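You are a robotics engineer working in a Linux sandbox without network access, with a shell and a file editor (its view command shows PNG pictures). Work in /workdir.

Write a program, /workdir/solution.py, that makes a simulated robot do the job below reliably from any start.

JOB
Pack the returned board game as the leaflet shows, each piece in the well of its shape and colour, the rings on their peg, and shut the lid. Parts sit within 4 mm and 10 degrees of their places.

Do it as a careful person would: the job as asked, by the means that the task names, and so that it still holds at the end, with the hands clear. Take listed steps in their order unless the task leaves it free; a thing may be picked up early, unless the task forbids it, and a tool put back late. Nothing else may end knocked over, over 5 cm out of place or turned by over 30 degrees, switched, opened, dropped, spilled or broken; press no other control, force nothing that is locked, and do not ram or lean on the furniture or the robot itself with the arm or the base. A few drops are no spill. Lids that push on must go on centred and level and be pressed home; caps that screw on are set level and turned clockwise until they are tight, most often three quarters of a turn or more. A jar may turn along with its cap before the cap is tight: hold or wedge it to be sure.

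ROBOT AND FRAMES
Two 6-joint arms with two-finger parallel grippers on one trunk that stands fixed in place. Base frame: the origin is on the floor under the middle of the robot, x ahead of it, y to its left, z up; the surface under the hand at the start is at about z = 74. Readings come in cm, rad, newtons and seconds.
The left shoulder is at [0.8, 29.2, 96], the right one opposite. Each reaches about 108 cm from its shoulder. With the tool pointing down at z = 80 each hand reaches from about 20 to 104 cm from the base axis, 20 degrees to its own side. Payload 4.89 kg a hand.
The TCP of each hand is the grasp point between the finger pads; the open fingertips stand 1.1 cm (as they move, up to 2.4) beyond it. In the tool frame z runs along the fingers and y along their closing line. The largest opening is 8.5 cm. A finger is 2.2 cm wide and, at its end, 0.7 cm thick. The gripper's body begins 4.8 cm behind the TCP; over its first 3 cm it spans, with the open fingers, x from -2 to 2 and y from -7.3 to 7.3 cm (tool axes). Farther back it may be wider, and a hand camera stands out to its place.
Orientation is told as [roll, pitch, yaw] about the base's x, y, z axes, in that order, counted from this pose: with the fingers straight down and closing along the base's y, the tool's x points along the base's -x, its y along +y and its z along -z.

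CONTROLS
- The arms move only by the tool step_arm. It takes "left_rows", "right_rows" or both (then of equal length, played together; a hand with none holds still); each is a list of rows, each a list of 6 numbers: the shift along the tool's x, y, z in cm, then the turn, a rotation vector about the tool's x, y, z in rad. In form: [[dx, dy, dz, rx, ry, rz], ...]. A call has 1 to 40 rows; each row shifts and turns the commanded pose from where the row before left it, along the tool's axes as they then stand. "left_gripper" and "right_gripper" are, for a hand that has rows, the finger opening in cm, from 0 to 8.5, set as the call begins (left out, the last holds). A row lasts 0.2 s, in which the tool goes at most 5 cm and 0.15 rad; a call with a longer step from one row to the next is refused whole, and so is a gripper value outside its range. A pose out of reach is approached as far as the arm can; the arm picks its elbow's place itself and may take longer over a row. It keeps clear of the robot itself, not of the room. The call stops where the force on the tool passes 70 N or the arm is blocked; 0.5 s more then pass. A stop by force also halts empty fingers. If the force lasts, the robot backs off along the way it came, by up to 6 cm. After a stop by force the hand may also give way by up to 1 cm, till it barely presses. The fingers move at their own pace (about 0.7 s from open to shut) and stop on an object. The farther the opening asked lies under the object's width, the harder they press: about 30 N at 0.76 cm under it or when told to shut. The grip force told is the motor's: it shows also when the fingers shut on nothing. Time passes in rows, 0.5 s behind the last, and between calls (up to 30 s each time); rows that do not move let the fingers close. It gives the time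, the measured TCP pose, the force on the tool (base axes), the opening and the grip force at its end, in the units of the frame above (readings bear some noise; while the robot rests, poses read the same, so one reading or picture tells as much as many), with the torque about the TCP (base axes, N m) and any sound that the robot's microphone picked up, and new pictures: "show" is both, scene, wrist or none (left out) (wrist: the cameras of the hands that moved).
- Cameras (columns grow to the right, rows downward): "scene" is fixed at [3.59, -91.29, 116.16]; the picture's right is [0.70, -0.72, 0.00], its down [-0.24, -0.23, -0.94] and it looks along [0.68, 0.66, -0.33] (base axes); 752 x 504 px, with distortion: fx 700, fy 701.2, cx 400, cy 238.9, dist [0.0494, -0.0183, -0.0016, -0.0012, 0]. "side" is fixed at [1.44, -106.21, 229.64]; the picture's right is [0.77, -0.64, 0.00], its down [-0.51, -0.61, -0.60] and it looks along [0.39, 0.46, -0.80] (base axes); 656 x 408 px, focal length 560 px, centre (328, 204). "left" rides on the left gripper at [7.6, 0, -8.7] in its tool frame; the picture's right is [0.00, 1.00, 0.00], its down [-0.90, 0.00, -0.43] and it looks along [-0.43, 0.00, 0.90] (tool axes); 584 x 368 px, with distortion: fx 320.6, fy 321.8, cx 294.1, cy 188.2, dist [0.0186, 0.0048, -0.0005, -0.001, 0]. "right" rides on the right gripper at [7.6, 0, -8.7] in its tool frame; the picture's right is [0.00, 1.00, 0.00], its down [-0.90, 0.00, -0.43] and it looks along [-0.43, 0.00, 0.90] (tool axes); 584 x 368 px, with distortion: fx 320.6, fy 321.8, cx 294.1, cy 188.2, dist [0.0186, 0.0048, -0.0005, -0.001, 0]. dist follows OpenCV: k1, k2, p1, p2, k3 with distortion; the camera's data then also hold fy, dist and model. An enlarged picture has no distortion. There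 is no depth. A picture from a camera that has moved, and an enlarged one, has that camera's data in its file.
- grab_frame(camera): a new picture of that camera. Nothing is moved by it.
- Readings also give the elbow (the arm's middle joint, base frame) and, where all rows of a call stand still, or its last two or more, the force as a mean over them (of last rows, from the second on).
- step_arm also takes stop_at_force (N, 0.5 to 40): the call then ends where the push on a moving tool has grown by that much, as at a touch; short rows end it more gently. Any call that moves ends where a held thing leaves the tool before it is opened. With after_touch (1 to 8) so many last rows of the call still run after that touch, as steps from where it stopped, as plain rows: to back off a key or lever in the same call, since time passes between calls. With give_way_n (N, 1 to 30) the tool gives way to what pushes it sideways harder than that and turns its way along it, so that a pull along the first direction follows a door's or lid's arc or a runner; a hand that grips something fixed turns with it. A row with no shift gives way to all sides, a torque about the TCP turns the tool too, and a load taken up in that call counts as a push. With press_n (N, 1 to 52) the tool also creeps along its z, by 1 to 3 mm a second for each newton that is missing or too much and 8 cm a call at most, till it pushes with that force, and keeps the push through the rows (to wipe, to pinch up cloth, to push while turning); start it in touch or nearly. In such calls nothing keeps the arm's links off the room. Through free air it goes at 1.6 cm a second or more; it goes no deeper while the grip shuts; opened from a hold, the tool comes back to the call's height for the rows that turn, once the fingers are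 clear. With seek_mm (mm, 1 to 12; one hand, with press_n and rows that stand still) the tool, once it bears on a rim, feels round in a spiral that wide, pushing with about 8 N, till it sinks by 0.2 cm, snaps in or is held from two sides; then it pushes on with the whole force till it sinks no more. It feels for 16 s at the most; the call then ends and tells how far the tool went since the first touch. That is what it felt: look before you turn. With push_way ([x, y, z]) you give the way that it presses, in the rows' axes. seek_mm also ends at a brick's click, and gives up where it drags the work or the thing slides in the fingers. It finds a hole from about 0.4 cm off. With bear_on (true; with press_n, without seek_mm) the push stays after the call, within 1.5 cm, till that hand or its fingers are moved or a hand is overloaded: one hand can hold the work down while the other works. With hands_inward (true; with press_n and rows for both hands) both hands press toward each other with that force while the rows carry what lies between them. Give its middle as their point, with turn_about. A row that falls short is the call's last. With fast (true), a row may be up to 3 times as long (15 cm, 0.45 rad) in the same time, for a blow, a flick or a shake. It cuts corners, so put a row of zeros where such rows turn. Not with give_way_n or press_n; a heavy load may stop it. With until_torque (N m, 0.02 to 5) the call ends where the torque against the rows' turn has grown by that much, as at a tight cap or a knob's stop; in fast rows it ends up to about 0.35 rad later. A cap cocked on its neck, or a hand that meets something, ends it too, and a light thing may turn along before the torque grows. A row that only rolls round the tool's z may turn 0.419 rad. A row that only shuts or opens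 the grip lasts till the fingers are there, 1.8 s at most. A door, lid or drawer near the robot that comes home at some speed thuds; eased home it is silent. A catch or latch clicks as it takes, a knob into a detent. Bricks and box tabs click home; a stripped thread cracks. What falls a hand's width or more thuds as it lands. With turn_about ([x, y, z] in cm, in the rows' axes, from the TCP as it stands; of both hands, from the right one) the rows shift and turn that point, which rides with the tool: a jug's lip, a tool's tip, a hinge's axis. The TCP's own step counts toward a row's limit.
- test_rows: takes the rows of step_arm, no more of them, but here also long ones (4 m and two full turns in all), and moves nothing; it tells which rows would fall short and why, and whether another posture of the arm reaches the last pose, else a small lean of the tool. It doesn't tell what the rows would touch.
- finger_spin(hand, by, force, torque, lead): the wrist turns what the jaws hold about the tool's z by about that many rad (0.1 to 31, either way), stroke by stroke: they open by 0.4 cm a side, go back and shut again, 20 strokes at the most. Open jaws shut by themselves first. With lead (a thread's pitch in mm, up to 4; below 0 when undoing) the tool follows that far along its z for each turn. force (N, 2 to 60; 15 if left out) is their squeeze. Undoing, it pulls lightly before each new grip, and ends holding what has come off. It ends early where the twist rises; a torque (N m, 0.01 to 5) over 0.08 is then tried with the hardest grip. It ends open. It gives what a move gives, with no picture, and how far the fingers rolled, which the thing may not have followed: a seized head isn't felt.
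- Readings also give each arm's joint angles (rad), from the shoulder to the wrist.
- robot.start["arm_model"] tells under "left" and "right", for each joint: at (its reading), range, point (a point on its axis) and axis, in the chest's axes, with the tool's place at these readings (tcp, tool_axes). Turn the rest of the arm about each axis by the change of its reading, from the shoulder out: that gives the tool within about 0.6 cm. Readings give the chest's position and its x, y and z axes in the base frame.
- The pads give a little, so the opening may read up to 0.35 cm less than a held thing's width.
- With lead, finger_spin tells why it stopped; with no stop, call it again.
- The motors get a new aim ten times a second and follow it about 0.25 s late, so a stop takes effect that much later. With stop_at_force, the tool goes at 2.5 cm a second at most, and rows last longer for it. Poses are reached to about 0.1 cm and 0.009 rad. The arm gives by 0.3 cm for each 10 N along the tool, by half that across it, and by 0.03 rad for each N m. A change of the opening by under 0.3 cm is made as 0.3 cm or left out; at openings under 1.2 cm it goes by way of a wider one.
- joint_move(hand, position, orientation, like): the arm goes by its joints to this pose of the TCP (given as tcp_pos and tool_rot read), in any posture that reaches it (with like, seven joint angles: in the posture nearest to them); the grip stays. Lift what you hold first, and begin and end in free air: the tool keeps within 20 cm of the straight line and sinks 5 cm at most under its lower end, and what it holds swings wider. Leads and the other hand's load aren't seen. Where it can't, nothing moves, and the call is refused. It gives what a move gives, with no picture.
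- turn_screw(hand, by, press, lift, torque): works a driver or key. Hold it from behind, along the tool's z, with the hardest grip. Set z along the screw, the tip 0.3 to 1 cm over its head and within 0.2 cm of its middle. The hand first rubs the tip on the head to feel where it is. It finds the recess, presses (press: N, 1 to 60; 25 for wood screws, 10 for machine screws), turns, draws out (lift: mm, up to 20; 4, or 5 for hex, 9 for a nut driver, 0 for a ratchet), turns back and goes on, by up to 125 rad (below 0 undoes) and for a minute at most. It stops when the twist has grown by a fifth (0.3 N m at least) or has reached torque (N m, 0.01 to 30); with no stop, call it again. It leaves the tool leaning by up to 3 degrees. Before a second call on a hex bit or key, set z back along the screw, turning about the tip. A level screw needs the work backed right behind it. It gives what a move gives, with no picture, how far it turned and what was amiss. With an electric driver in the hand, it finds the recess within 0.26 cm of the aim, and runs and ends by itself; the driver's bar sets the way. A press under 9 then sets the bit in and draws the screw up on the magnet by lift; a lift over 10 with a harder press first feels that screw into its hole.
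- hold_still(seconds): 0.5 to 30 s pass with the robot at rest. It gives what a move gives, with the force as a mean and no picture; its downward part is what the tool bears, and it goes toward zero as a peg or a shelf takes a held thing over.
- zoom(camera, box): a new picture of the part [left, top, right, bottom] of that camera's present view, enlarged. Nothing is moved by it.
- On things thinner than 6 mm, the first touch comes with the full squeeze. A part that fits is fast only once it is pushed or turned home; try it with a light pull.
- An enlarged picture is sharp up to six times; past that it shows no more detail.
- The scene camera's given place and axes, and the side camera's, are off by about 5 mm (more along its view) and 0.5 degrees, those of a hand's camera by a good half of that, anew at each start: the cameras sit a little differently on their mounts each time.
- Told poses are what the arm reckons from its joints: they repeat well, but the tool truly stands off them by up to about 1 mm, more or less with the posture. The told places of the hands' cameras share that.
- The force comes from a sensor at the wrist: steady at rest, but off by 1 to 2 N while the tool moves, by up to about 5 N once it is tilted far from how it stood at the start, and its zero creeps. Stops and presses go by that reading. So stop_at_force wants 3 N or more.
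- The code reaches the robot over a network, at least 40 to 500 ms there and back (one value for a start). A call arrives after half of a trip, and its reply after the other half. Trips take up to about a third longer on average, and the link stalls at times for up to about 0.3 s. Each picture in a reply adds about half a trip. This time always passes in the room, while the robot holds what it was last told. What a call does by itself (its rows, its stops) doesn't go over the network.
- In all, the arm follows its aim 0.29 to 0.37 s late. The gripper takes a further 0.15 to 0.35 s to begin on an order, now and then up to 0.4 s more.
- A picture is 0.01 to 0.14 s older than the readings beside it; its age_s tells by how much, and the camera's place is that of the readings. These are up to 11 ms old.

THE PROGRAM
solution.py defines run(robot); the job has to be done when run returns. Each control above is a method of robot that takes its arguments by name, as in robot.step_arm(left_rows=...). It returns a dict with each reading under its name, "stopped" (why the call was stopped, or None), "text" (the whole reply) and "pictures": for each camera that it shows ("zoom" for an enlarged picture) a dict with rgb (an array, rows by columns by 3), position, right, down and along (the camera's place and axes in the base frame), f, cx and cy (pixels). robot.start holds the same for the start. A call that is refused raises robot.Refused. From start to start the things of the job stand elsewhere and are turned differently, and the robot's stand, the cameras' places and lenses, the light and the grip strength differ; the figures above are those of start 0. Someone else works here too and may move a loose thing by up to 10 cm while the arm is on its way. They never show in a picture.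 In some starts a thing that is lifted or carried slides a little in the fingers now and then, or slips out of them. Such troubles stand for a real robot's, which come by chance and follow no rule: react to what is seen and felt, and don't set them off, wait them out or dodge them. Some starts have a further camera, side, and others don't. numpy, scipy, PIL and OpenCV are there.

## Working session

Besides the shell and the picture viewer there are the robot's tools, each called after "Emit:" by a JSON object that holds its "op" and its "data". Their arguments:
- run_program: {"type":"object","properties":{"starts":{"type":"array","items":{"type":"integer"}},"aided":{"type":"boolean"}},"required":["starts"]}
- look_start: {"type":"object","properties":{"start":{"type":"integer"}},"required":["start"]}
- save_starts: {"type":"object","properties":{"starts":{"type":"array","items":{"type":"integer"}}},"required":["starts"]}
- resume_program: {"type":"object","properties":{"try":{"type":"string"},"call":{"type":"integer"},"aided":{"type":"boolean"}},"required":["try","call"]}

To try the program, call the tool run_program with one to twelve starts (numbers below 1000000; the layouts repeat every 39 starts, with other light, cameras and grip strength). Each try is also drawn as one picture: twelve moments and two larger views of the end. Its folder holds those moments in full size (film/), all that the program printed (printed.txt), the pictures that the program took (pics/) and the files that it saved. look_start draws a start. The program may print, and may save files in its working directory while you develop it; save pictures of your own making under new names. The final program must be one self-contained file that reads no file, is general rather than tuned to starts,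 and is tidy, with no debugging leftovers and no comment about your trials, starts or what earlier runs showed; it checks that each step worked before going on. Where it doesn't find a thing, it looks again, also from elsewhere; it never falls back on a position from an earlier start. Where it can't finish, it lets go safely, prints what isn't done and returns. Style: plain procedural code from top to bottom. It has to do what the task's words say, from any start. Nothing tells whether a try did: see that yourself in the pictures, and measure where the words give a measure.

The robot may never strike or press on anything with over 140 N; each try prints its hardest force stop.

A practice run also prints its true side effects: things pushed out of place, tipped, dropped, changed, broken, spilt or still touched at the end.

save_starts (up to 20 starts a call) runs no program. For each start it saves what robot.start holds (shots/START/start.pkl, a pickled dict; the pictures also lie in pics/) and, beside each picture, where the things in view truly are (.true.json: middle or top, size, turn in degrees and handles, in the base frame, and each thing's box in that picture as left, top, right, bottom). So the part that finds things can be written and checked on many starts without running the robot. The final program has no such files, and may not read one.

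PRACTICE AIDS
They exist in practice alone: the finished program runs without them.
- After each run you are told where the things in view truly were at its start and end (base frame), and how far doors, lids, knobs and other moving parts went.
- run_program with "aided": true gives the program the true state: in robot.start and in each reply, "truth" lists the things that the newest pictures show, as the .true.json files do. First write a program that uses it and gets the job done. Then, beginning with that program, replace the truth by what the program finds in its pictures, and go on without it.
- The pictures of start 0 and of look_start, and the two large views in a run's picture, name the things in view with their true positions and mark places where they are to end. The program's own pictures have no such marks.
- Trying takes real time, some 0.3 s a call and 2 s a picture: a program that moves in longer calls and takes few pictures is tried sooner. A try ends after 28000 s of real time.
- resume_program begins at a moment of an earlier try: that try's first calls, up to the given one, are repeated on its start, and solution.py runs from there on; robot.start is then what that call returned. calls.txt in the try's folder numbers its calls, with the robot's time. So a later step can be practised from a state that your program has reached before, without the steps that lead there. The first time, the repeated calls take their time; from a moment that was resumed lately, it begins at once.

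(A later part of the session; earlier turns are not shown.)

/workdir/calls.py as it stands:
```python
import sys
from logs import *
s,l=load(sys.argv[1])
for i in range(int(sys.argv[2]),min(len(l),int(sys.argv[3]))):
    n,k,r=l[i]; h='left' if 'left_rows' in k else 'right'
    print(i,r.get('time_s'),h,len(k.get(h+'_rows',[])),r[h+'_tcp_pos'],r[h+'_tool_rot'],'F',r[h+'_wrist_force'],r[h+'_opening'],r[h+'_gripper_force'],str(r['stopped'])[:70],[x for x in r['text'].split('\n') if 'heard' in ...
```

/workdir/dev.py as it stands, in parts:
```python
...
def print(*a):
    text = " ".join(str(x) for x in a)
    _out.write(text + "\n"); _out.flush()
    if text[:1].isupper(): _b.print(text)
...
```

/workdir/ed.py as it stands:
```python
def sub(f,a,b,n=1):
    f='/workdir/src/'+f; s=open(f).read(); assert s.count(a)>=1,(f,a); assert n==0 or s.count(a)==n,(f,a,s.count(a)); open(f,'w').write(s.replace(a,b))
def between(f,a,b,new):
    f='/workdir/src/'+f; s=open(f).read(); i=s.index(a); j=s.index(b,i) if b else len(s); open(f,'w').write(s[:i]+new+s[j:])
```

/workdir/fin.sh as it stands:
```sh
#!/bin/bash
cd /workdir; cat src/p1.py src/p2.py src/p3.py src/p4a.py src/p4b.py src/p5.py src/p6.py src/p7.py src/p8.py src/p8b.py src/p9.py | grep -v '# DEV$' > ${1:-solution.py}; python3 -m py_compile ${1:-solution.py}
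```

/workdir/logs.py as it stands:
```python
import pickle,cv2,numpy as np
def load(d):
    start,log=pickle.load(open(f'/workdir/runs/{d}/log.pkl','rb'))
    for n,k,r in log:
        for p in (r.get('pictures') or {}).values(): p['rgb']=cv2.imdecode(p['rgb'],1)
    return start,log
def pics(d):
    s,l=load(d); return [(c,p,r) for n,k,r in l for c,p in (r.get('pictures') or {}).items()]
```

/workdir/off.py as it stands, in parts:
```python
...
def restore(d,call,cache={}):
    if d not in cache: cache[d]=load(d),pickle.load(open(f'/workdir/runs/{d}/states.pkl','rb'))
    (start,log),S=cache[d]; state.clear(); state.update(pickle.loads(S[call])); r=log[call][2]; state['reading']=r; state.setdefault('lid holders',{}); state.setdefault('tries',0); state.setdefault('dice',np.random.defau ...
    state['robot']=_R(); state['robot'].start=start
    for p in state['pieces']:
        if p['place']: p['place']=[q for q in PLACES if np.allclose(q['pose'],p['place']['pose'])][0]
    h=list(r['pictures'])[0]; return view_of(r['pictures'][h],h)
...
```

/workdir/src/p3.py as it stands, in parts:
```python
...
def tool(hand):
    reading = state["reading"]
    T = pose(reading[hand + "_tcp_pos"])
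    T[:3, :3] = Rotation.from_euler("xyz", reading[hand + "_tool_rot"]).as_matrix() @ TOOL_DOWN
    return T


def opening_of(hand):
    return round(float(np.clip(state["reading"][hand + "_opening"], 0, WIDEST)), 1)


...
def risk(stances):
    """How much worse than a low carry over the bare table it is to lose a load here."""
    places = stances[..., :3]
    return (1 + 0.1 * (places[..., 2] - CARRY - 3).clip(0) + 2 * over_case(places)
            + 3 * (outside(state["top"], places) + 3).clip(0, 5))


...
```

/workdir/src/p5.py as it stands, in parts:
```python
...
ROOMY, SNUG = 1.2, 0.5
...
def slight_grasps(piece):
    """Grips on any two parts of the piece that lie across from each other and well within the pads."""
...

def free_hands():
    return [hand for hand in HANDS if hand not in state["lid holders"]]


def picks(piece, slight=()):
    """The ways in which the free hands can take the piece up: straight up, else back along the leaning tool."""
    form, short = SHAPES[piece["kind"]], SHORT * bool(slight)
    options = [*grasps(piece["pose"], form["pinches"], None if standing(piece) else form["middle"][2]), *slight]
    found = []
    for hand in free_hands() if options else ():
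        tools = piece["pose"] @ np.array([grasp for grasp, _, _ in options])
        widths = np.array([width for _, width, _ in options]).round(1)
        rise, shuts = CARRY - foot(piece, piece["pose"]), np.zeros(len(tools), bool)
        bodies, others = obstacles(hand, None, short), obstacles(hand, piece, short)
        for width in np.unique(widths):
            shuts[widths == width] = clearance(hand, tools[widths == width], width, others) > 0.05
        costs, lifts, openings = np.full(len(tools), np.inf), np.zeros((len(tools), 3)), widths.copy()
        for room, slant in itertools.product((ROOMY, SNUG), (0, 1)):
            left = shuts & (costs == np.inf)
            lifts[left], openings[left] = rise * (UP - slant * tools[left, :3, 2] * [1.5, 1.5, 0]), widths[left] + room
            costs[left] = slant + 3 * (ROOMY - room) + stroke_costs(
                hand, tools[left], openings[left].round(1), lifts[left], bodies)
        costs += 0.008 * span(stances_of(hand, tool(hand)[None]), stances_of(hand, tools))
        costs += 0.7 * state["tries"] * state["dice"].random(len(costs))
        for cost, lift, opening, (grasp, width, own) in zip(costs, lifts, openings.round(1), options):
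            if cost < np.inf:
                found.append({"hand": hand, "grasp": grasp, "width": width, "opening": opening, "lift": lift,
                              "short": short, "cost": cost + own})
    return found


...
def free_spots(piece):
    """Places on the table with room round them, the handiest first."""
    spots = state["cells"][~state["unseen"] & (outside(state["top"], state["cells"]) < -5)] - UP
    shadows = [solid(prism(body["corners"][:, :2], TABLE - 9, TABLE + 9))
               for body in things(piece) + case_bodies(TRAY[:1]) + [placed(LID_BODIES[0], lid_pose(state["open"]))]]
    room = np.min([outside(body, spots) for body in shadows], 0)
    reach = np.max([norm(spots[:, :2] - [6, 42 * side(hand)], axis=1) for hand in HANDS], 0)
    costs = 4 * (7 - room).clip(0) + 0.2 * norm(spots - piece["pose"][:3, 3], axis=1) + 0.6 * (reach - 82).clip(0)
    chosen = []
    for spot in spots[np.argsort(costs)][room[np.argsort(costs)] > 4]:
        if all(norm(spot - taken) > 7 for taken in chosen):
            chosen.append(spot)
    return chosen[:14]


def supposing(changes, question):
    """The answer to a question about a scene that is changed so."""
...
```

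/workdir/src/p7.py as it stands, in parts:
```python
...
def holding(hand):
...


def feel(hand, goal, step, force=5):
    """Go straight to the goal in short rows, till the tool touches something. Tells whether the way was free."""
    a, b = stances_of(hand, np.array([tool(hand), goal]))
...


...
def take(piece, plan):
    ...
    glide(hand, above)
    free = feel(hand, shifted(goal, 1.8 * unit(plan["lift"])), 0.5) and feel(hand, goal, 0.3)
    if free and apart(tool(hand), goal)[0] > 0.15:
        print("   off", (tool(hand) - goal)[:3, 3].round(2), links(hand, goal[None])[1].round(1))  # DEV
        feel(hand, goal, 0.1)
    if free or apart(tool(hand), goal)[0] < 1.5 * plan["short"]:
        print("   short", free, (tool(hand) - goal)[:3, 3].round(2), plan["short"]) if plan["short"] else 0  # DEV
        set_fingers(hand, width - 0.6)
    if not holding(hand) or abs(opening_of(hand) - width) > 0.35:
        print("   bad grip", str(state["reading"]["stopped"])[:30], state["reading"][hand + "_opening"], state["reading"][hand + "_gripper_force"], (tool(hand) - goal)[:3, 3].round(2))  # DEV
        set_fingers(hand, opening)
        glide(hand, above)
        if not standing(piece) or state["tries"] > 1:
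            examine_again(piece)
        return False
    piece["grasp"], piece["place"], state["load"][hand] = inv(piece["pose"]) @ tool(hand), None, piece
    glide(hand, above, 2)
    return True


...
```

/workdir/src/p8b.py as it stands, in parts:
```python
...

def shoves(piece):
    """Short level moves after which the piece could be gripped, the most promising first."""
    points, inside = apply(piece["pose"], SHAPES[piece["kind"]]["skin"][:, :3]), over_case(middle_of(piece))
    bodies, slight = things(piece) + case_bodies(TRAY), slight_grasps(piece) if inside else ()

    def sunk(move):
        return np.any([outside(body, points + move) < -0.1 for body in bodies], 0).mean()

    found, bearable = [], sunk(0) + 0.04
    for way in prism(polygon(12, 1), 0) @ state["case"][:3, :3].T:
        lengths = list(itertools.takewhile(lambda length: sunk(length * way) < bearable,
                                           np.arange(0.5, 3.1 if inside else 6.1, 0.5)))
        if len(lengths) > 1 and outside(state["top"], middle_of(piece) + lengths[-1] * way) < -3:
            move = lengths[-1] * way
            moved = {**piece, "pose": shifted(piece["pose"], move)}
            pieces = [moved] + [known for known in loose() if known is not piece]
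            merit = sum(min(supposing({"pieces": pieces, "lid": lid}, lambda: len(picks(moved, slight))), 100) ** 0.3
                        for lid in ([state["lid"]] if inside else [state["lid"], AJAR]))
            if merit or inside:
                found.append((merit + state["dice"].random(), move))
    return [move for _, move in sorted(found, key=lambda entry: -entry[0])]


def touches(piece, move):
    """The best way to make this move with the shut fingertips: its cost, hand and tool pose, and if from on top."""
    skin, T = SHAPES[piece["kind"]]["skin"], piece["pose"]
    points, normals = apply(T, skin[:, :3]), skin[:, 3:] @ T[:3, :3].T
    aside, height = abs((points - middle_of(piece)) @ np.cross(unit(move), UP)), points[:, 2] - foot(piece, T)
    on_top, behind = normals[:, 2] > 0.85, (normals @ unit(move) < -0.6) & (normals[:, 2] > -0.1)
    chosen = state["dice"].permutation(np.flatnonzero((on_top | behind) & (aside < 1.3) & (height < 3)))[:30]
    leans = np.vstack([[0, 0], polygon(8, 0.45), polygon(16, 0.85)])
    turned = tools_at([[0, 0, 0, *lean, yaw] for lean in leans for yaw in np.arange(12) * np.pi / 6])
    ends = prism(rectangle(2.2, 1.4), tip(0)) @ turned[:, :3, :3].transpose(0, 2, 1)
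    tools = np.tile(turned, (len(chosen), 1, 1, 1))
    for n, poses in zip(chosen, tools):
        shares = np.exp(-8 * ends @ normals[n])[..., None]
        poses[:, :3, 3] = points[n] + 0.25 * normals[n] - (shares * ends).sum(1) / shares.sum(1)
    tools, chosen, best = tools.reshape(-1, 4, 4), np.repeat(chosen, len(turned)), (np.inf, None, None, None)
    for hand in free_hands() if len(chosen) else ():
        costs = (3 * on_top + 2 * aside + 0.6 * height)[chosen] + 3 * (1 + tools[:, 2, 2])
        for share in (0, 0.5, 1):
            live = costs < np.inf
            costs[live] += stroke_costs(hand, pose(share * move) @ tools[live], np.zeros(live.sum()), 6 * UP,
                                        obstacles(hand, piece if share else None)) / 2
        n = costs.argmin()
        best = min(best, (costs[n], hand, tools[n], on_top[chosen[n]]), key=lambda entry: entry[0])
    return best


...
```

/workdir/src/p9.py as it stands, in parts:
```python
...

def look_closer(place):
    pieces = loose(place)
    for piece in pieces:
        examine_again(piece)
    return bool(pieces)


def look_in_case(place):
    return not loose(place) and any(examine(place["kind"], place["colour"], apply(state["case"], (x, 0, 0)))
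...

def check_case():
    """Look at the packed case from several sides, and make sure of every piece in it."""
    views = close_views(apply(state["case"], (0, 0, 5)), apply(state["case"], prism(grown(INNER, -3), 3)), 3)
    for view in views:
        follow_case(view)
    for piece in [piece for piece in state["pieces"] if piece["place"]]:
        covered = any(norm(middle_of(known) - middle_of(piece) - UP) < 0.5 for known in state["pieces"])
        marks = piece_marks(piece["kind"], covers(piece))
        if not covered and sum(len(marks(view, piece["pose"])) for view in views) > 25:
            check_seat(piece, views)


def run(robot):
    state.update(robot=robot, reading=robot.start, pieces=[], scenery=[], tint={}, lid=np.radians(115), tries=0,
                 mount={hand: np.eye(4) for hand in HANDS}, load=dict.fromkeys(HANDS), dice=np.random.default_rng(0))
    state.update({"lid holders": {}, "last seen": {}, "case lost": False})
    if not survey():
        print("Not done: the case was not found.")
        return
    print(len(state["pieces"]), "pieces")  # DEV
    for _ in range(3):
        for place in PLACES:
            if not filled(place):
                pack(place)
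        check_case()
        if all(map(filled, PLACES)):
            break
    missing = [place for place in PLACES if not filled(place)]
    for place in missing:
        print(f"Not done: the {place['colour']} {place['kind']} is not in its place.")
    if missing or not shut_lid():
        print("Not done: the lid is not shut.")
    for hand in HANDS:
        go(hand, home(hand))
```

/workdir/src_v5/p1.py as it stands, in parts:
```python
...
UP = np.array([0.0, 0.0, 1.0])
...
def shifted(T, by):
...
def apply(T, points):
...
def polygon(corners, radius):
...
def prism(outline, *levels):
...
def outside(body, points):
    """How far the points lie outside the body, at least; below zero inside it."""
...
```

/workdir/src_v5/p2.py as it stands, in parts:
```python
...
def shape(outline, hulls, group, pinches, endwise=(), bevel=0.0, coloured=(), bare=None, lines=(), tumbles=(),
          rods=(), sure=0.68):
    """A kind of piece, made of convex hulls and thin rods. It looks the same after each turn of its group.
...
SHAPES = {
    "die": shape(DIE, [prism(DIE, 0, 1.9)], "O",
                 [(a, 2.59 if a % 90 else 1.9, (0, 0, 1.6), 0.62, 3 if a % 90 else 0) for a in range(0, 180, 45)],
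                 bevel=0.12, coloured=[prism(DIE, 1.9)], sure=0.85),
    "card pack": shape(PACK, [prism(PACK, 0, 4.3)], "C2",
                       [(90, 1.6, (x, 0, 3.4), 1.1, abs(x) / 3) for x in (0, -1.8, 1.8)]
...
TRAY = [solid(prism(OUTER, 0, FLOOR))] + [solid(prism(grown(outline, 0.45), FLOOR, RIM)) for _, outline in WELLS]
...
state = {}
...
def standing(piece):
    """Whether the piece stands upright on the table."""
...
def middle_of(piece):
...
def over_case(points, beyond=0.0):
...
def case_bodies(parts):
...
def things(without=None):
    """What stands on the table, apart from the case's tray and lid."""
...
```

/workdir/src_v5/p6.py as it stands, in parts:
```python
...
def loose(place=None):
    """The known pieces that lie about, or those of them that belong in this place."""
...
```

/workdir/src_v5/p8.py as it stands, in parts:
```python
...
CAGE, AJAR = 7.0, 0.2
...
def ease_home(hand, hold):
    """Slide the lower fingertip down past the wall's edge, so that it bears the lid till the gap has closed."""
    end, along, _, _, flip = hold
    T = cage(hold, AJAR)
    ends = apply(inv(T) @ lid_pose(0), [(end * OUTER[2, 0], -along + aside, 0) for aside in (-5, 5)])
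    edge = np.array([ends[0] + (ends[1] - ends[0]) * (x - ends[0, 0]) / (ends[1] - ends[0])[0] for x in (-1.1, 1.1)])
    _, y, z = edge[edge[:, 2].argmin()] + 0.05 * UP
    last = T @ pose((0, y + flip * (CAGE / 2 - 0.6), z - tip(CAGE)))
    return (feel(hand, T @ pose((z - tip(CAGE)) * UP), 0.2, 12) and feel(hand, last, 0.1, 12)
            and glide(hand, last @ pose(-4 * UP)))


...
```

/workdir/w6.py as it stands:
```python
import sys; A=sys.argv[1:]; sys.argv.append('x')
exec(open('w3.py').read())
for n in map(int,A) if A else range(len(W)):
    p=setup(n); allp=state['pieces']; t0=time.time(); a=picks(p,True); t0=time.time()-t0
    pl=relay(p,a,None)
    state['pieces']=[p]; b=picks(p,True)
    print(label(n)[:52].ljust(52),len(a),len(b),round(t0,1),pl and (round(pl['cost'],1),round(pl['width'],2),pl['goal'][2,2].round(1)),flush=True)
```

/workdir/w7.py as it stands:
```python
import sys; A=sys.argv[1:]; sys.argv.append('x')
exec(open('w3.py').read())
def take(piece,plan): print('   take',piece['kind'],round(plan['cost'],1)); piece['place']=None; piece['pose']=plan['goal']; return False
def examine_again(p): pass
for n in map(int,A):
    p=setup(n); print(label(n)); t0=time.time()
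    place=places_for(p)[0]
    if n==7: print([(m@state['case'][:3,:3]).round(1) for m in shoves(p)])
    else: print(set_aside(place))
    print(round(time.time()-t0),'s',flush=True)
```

View /workdir/v/a.png

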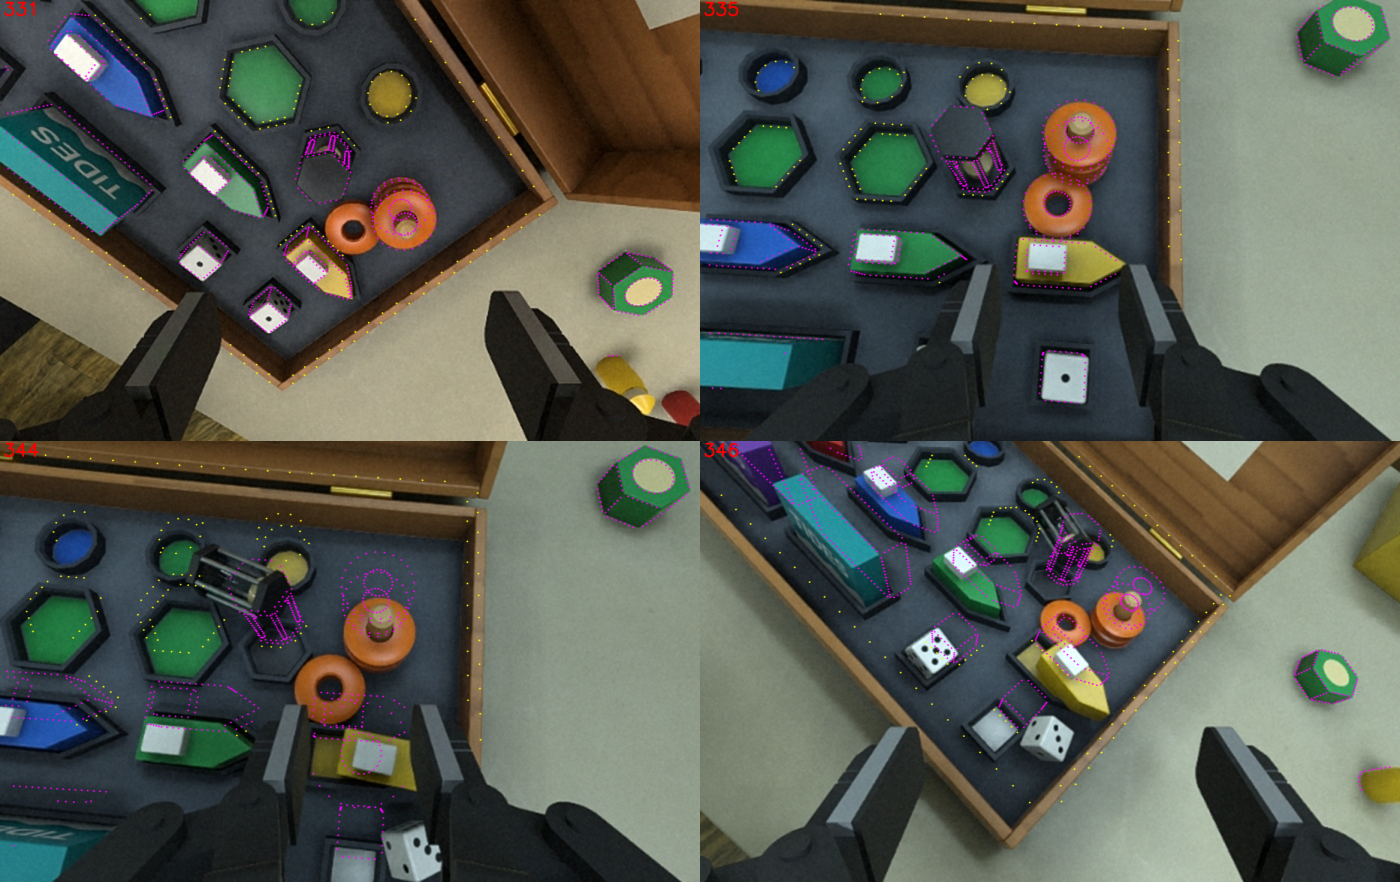

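```bash
cd /workdir && export OMP_NUM_THREADS=1 && cat > e10.py <<'E'
from ed import *
sub('p5.py','''def free_hands():''','''def obstructed(piece, moves):
    """Which of these moves would bring the piece into other things."""
    points = apply(piece["pose"], SHAPES[piece["kind"]]["skin"][:, :3]) + np.vstack([0 * UP, moves])[:, None]
    sunk = np.zeros(points.shape[:2], bool)
    for body in things(piece) + case_bodies(TRAY):
        near = outside(body, middle_of(piece) + np.vstack([0 * UP, moves])) < 4
        sunk[near] |= outside(body, points[near]) < -0.1
    return sunk[1:].mean(1) > sunk[0].mean() + 0.03


def free_hands():''')
sub('p5.py','''        for room, slant in itertools.product((ROOMY, SNUG), (0, 1)):
            left = shuts & (costs == np.inf)
            lifts[left], openings[left] = rise * (UP - slant * tools[left, :3, 2] * [1.5, 1.5, 0]), widths[left] + room
''','''        backs, same = np.unique((UP - tools[:, :3, 2] * [1.5, 1.5, 0]).round(1), axis=0, return_inverse=True)
        scrapes = np.any([obstructed(piece, height * backs) for height in (0.5, 1.2, 2.2)], 0)[same.ravel()]
        for room, slant in itertools.product((ROOMY, SNUG), (False, True)):
            left = shuts & (costs == np.inf) & ~(slant & scrapes)
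            lifts[left], openings[left] = rise * (backs[same.ravel()[left]] if slant else UP), widths[left] + room
''')
between('p8b.py','def shoves(','def touches(','''def shoves(piece):
    """Short level moves after which the piece could be gripped, the most promising first."""
    inside = over_case(middle_of(piece))
    found, slight = [], slight_grasps(piece) if inside else ()
    for way in prism(polygon(12, 1), 0) @ state["case"][:3, :3].T:
        moves = np.arange(0.5, 3.1 if inside else 6.1, 0.5)[:, None] * way
        moves = moves[obstructed(piece, moves).cumsum() == 0]
        if len(moves) > 1 and outside(state["top"], middle_of(piece) + moves[-1]) < -3:
            moved = {**piece, "pose": shifted(piece["pose"], moves[-1])}
            pieces = [moved] + [known for known in loose() if known is not piece]
            merit = sum(min(supposing({"pieces": pieces, "lid": lid}, lambda: len(picks(moved, slight))), 100) ** 0.3
                        for lid in ([state["lid"]] if inside else [state["lid"], AJAR]))
            if merit or inside:
                found.append((merit + state["dice"].random(), moves[-1]))
    return [move for _, move in sorted(found, key=lambda entry: -entry[0])]


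''')
sub('p7.py','''    if not holding(hand) or abs(opening_of(hand) - width) > 0.35:
''','''    gripped = holding(hand) and abs(opening_of(hand) - width) < 0.35
    if not gripped or not (standing(piece) or feel(hand, shifted(tool(hand), 0.3 * plan["lift"]), 0.3, 4)):
''')
sub('p7.py','''    gripped = holding(hand)''','''    grasp, gripped = inv(piece["pose"]) @ tool(hand), holding(hand)''')
sub('p7.py','''    piece["grasp"], piece["place"], state["load"][hand] = inv(piece["pose"]) @ tool(hand), None, piece
''','''    piece["grasp"], piece["place"], state["load"][hand] = grasp, None, piece
''')
sub('p3.py','''            + 3 * (outside(state["top"], places) + 3).clip(0, 5))''','''            + (outside(state["top"], places) + 8).clip(0, 12))''')
sub('p5.py','''    costs = 4 * (7 - room).clip(0) + 0.2 * norm(spots - piece["pose"][:3, 3], axis=1) + 0.6 * (reach - 82).clip(0)
''','''    costs = (4 * (7 - room).clip(0) + 0.2 * norm(spots - piece["pose"][:3, 3], axis=1) + 0.6 * (reach - 82).clip(0)
             + (outside(state["top"], spots) + 14).clip(0))
''')
sub('p9.py','''    pieces = loose(place)
    for piece in pieces:
        examine_again(piece)
    return bool(pieces)
''','''    pieces = loose(place)
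    for piece in pieces:
        examine_again(piece)
    if any(over_case(middle_of(piece)) for piece in pieces):
        check_case()
    return bool(pieces)
''')
s=open('/workdir/src/p9.py').read()
i=s.index('def check_case'); j=s.index('def run(')
c=s[i:j]; s=s[:i]+s[j:]; s=s.replace('def look_closer',c+'def look_closer')
s=s.replace('"""Look at the packed case from several sides','"""Look into the case from several sides')
open('/workdir/src/p9.py','w').write(s)
E
python3 e10.py && sed -n '/^def picks/,/^def raised/p' src/p5.py && sed -n '/^def take/,/^def inspect/p' src/p7.py && grep -n "def find_top" -A22 src/p4a.py && time python3 w6.py 1 4 9 14 18 && python3 w7.py 7
```

```text
def picks(piece, slight=()):
    """The ways in which the free hands can take the piece up: straight up, else back along the leaning tool."""
    form, short = SHAPES[piece["kind"]], SHORT * bool(slight)
    options = [*grasps(piece["pose"], form["pinches"], None if standing(piece) else form["middle"][2]), *slight]
    found = []
    for hand in free_hands() if options else ():
        tools = piece["pose"] @ np.array([grasp for grasp, _, _ in options])
        widths = np.array([width for _, width, _ in options]).round(1)
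        rise, shuts = CARRY - foot(piece, piece["pose"]), np.zeros(len(tools), bool)
        bodies, others = obstacles(hand, None, short), obstacles(hand, piece, short)
        for width in np.unique(widths):
            shuts[widths == width] = clearance(hand, tools[widths == width], width, others) > 0.05
        costs, lifts, openings = np.full(len(tools), np.inf), np.zeros((len(tools), 3)), widths.copy()
        backs, same = np.unique((UP - tools[:, :3, 2] * [1.5, 1.5, 0]).round(1), axis=0, return_inverse=True)
        scrapes = np.any([obstructed(piece, height * backs) for height in (0.5, 1.2, 2.2)], 0)[same.ravel()]
        for room, slant in itertools.product((ROOMY, SNUG), (False, True)):
            left = shuts & (costs == np.inf) & ~(slant & scrapes)
            lifts[left], openings[left] = rise * (backs[same.ravel()[left]] if slant else UP), widths[left] + room
            costs[left] = slant + 3 * (ROOMY - room) + stroke_costs(
                hand, tools[left], openings[left].round(1), lifts[left], bodies)
        costs += 0.008 * span(stances_of(hand, tool(hand)[None]), stances_of(hand, tools))
        costs += 0.7 * state["tries"] * state["dice"].random(len(costs))
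        for cost, lift, opening, (grasp, width, own) in zip(costs, lifts, openings.round(1), options):
            if cost < np.inf:
                found.append({"hand": hand, "grasp": grasp, "width": width, "opening": opening, "lift": lift,
                              "short": short, "cost": cost + own})
    return found


def raised(piece, T):
def take(piece, plan):
    """Have a close look at the piece, and take it up if the plan still suits. Tells whether it was gripped."""
    hand, grasp, width, opening = plan["hand"], plan["grasp"], plan["width"], plan["opening"]
    kind, planned = piece["kind"], piece["pose"]
    if not upright(planned) and piece["scale"] < EXAMINED:
        examine_again(piece)
        return False
    if not go(hand, shifted(planned, plan["lift"]) @ grasp, opening):
        print("   no way", state["reading"]["stopped"])  # DEV
        return False
    view = picture(hand)
    seen = any(piece is fresh for fresh in notice(view)) and standing(piece)
    if piece["score"]:
        T, support = fit_piece([view], piece, STANDING if standing(piece) else (0.2, 0.2, 0.02, 0.02, 0.02, 0.05))
        print("   fit", round(support, 2), seen, round(apart(T, piece["pose"])[0], 2))  # DEV
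        if support > (0.35 if apart(T, piece["pose"])[0] < 0.1 else 0.5):
            piece["pose"] = T
        elif not seen and (standing(piece) or state["tries"] % 2):
            examine_again(piece, [view])
    shift, turn = apart(planned, piece["pose"])
    print("   take", hand, planned[:2, 3].round(1), round(piece["score"], 2), round(shift, 2), round(turn, 2), round(np.degrees(np.arccos(min(1, -tool(hand)[2, 2])))), round(plan["cost"], 1))  # DEV
    goal, above = piece["pose"] @ grasp, shifted(piece["pose"], plan["lift"]) @ grasp
    if (not piece["score"] or piece["kind"] != kind or shift > 1 or turn > 0.25
            or clearance(hand, goal[None], opening, obstacles(hand, None, plan["short"]))[0] < -0.1):
        return False
    glide(hand, above)
    free = feel(hand, shifted(goal, 1.8 * unit(plan["lift"])), 0.5) and feel(hand, goal, 0.3)
    if free and apart(tool(hand), goal)[0] > 0.15:
        print("   off", (tool(hand) - goal)[:3, 3].round(2), links(hand, goal[None])[1].round(1))  # DEV
        feel(hand, goal, 0.1)
    if free or apart(tool(hand), goal)[0] < 1.5 * plan["short"]:
        print("   short", free, (tool(hand) - goal)[:3, 3].round(2), plan["short"]) if plan["short"] else 0  # DEV
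        set_fingers(hand, width - 0.6)
    grasp, gripped = inv(piece["pose"]) @ tool(hand), holding(hand) and abs(opening_of(hand) - width) < 0.35
    if not gripped or not (standing(piece) or feel(hand, shifted(tool(hand), 0.3 * plan["lift"]), 0.3, 4)):
        print("   bad grip", str(state["reading"]["stopped"])[:30], state["reading"][hand + "_opening"], state["reading"][hand + "_gripper_force"], (tool(hand) - goal)[:3, 3].round(2))  # DEV
        set_fingers(hand, opening)
        glide(hand, above)
        if not standing(piece) or state["tries"] > 1:
            examine_again(piece)
        return False
    piece["grasp"], piece["place"], state["load"][hand] = grasp, None, piece
    glide(hand, above, 2)
    return True


def inspect_load(hand):
238:def find_top(views):
239-    """The space above the table's top."""
240-    cells, shares = colour_maps(views, TABLE, ["lit table"], lid_bodies())
241-    mask = cv2.morphologyEx(np.uint8(shares["lit table"] > 0.6), cv2.MORPH_OPEN, np.ones((9, 9)))
242-    _, labels, parts, _ = cv2.connectedComponentsWithStats(mask)
243-    outline = np.vstack([cells[(labels > 0) & (parts[labels, cv2.CC_STAT_AREA] > 1600), :2],
244-                         apply(state["case"], prism(OUTER, 0))[:, :2]])
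245-    (front, right), (_, left) = outline.min(0), outline.max(0)
246-    return solid(prism(rectangle(70, left - right) + [front + 35, (left + right) / 2], 0, 200))
247-
248-
249-def find_print(views, level, patches, window, yaws, bodies=()):
250-    """How well, and where on the table, a flat pattern of coloured patches matches the views."""
251-    cells, shares = colour_maps(views, level, {name for name, _ in patches}, bodies)
252-    half = int(2 * norm(window, axis=1).max()) + 1
253-
254-    def drawn(outlines, yaw):
255-        canvas = np.zeros((2 * half + 1,) * 2, np.float32)
256-        for outline in outlines:
257-            corners = 2 * outline @ pose(turn=yaw * UP)[:2, :2].T + half
258-            cv2.fillConvexPoly(canvas, np.int32(16 * corners), 1, cv2.LINE_8, 4)
259-        return canvas
260-Traceback (most recent call last):
  File "/workdir/w6.py", line 4, in <module>
    p=setup(n); allp=state['pieces']; t0=time.time(); a=picks(p,True); t0=time.time()-t0
                                                        ~~~~~^^^^^^^^
  File "/workdir/src/p5.py", line 91, in picks
    options = [*grasps(piece["pose"], form["pinches"], None if standing(piece) else form["middle"][2]), *slight]
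              ^^^^^^^^^^^^^^^^^^^^^^^^^^^^^^^^^^^^^^^^^^^^^^^^^^^^^^^^^^^^^^^^^^^^^^^^^^^^^^^^^^^^^^^^^^^^^^^^^^
TypeError: Value after * must be an iterable, not bool

real	0m2.024s
user	0m1.799s
sys	0m0.174s
```

```bash
cd /workdir && export OMP_NUM_THREADS=1 && cat > e11.py <<'E'
from ed import *
between('p5.py','def obstructed(','def free_hands(','''def obstructed(piece, moves):
    """Which of these moves would bring the piece into other things."""
    moves = np.vstack([0 * UP, moves])
    points = apply(piece["pose"], SHAPES[piece["kind"]]["skin"][:, :3]) + moves[:, None]
    sunk = np.zeros(points.shape[:2], bool)
    for body in things(piece) + case_bodies(TRAY):
        near = outside(body, middle_of(piece) + moves) < 4
        sunk[near] |= outside(body, points[near]) < -0.1
    return (sunk[1:] & ~sunk[0]).mean(1) > 0.03


''')
sub('p5.py','''        scrapes = np.any([obstructed(piece, height * backs) for height in (0.5, 1.2, 2.2)], 0)[same.ravel()]
''','''        scrapes = np.any([obstructed(piece, height * backs) for height in (0.5, 1.2, 2.2)], 0)[same.ravel()]
        backs = backs[same.ravel()]
''')
sub('p5.py','rise * (backs[same.ravel()[left]] if slant else UP)','rise * (backs[left] if slant else UP)')
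sub('p7.py','''    if not gripped or not (standing(piece) or feel(hand, shifted(tool(hand), 0.3 * plan["lift"]), 0.3, 4)):
''','''    if gripped and over_case(middle_of(piece)):
        gripped = feel(hand, shifted(tool(hand), 0.3 * plan["lift"]), 0.3, 4)
    if not gripped:
''')
E
python3 e11.py; sed -i 's/picks(p,True)/picks(p,slight_grasps(p))/g' w6.py; time python3 w6.py 1 4 9 14 18 && python3 w7.py 7 && cat > w8.py <<'E'
exec(open('off.py').read())
v=restore('024_start42',335)
p=[p for p in loose() if p['kind']=='ring' and over_case(middle_of(p))][0]
for i in range(4):
    a=picks(p); print(len(a),[x['lift'].round(1) for x in a][:3])
t=time.time()
for q in loose(): print(q['kind'],len(picks(q)),end='; ')
print(time.time()-t)
E
python3 w8.py
```

```text
1 37 blue beacon [-2.7  8.   1.6] z[-0.2 -1.  -0. ]  38 38 5.1 (np.float64(2.8), 2.3, np.float64(0.0))
4 40 orange ring [13.1  0.9  1.3] z[ 0.1 -0.2  1. ]  0 16 6.1 None
9 42 blue boat [-4.2 -2.2  1.9] z[-0.1 -0.7 -0.7]    770 851 4.3 (np.float64(7.5), np.float64(5.55), np.float64(0.0))
14 44 green beacon [3.6 9.3 1.7] z[1.  0.3 0. ]      7 4 5.1 (np.float64(8.7), np.float64(4.37), np.float64(0.0))
18 49 orange ring [9.6 1.  1. ] z[ 0. -0.  1.]       2 9 6.9 (np.float64(9.0), np.float64(3.49), np.float64(1.0))
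7 40 red beacon [-14.7   7.6   1.5] z[-0.3 -1.  -0.1]
[array([-0., -3.,  0.]), array([0.5, 0.9, 0. ])]
8 s
0 []
0 []
0 []
0 []
island 103; beacon 284; island 271; island 106; beacon 257; beacon 247; beacon 316; ring 0; 2.8801510334014893
real	0m59.584s
user	0m57.249s
sys	0m1.264s
```

```bash
cd /workdir && for d in runs/024*; do echo "== $d $(awk '/^   lid /{f=1} f' $d/dev.txt | grep -v "picture at" | sed 's/np.float64//g' | cut -c1-70 | tr '\n' ';')"; done; cat /tmp/body.txt; N=$(awk '/^   lid /{f=1} f' runs/024_start36/dev.txt | grep -o "picture at call [0-9]*" | head -1 | awk '{print $4}'); python3 calls.py 024_start36 $((N-3)) $((N+6)) | cut -c1-200
```

```text
== runs/024_start36    lid left [-1.   19.5   0.96  0.35 -1.  ];   ajar 0.82 0.31;   gap 0.10736939860697703;Took 1472 s real, 506 calls;
== runs/024_start37    lid right [ 1.   19.5   0.96  0.    1.  ];   ajar 0.75 0.18;   gap 0.1573693986069742;Took 1803 s real, 611 calls;
== runs/024_start40 
== runs/024_start41    lid left [ 1.   19.5   0.96  0.   -1.  ];   ajar 0.75 0.19;  <call 695: ['heard: thud']>;   gap 0.1673693986069793;Took 2249 s real, 703 calls;
== runs/024_start42 
== runs/024_start43    lid right [ 1.   19.5   0.96  0.    1.  ];   ajar 0.86 0.28;   gap 0.13736939860697817;Took 2647 s real, 884 calls;
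== runs/024_start44    lid left [-1.   19.5   0.96  0.35  1.  ];   ajar 0.17 0.12;  <call 947: ['heard: thud']>;   gap 0.15736939860695998;Took 2956 s real, 955 calls;
== runs/024_start45    lid right [ 1.   19.5   0.96 -0.35 -1.  ];   ajar 0.35 0.12;   gap 0.1773693986069702;Took 3132 s real, 995 calls;
== runs/024_start46    lid left [-1.   19.5   0.96  0.35 -1.  ];   ajar 0.73 0.24;  <call 895: ['heard: thud']>;   gap 0.19736939860696623;Took 2756 s real, 903 calls;
== runs/024_start47    lid right [ 1.   19.5   0.96 -0.35  1.  ];   ajar 0.67 0.29;  <call 749: ['heard: thud']>;   gap 0.1673693986069651;Took 2213 s real, 758 calls;
== runs/024_start49    lid right [ 1.   19.5   0.96 -0.35 -1.  ];   ajar 0.2 0.14;  <call 870: ['heard: thud']>;   gap 0.06736939860695657;Took 3105 s real, 879 calls;
== runs/024_start57    lid left [-1.   19.5   0.96  0.35  1.  ];   ajar 0.48 0.08;  <call 757: ['heard: thud']>;   gap 0.19736939860696623;Took 2485 s real, 765 calls;
hand, hold = "right", None
holds = grid((-1, 1), (19.5, 16, 12), (0.96, 0.8), (0, -0.35, 0.35, -0.7, 0.7), (-1, 1))
hold = min(holds, key=lambda h: sum(apart(cage(h, AJAR), tool(hand))))
end, along, _, _, flip = hold
T = cage(hold, AJAR)
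ends = apply(inv(T) @ lid_pose(0), [(end * OUTER[2, 0], -along + aside, 0) for aside in (-5, 5)])
edge = np.array([ends[0] + (ends[1] - ends[0]) * (x - ends[0, 0]) / (ends[1] - ends[0])[0] for x in (-1.1, 1.1)])
_, y, z = edge[edge[:, 2].argmin()] + OVER * UP
feel(hand, T @ pose((z - tip(CAGE)) * UP), 0.2, 12)
for past in (-1.5, -1.0, -0.7, -0.5, -0.3, -0.1, 0.1, 0.3, 0.5, 0.8):
    feel(hand, T @ pose((0, y + flip * (CAGE / 2 - past), z - tip(CAGE))), 0.1, 12)
    r = state["reading"]
    print("P", past, ((inv(T) @ tool(hand))[:3, 3] - [0, y + flip * (CAGE / 2 - past), z - tip(CAGE)]).round(2), r["right_wrist_force"], r["right_opening"], "thud" in r["text"])
    if past in (): play_rows(hand, [tool(hand)], show="wrist")
glide(hand, tool(hand) @ pose(-4 * UP)); print("W", "thud" in state["reading"]["text"])
493 1305.3 left 19 [99.02, 16.89, 94.92] [0.549, 0.827, 2.611] F [1.1, 2.3, -2.8] 6.99 0.0 None []
494 1308.3 left 11 [100.15, 11.87, 94.32] [0.557, 0.834, 2.615] F [1.9, 2.4, -2.1] 6.99 0.0 None []
495 1324.4 left 38 [71.11, 12.05, 82.63] [-0.964, -0.033, 0.325] F [2.2, 2.5, -3.5] 6.99 0.5 None []
496 1325.4 left 1 [71.11, 12.05, 82.62] [-0.964, -0.031, 0.325] F [2.1, 2.4, -3.7] 6.99 0.2 None []
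497 1326.4 left 1 [71.06, 12.02, 82.66] [-0.955, -0.033, 0.323] F [2.1, 3.6, -4.3] 7.05 1.0 None []
498 1333.8 left 33 [70.51, 13.82, 80.08] [-0.962, -0.024, 0.331] F [1.6, 1.9, -1.8] 6.99 0.0 None []
499 1335.3 left 4 [69.38, 16.84, 82.28] [-0.962, -0.024, 0.331] F [1.5, 2.3, -2.8] 6.99 0.0 None []
500 1337.8 left 8 [68.3, 11.89, 86.66] [-0.565, 0.096, 0.26] F [0.9, 1.0, -1.4] 0.0 29.8 None []
501 1340.8 left 11 [70.88, -2.81, 87.6] [-0.003, 0.002, 0.0] F [0.0, -0.1, -0.3] 0.0 30.0 None []
```

```bash
cd /workdir && export OMP_NUM_THREADS=1 && python3 - <<'E'
from ed import *
sub('p8.py','+ 0.05 * UP','+ 0.16 * UP')
E
./fin.sh /tmp/fin.py && python3 lint.py /tmp/fin.py; wc -l /tmp/fin.py; DROPS=0 BUDGET=1300 ./mk.sh && cp -r src src_v6
```

```text
2128 lines
2127 /tmp/fin.py
```

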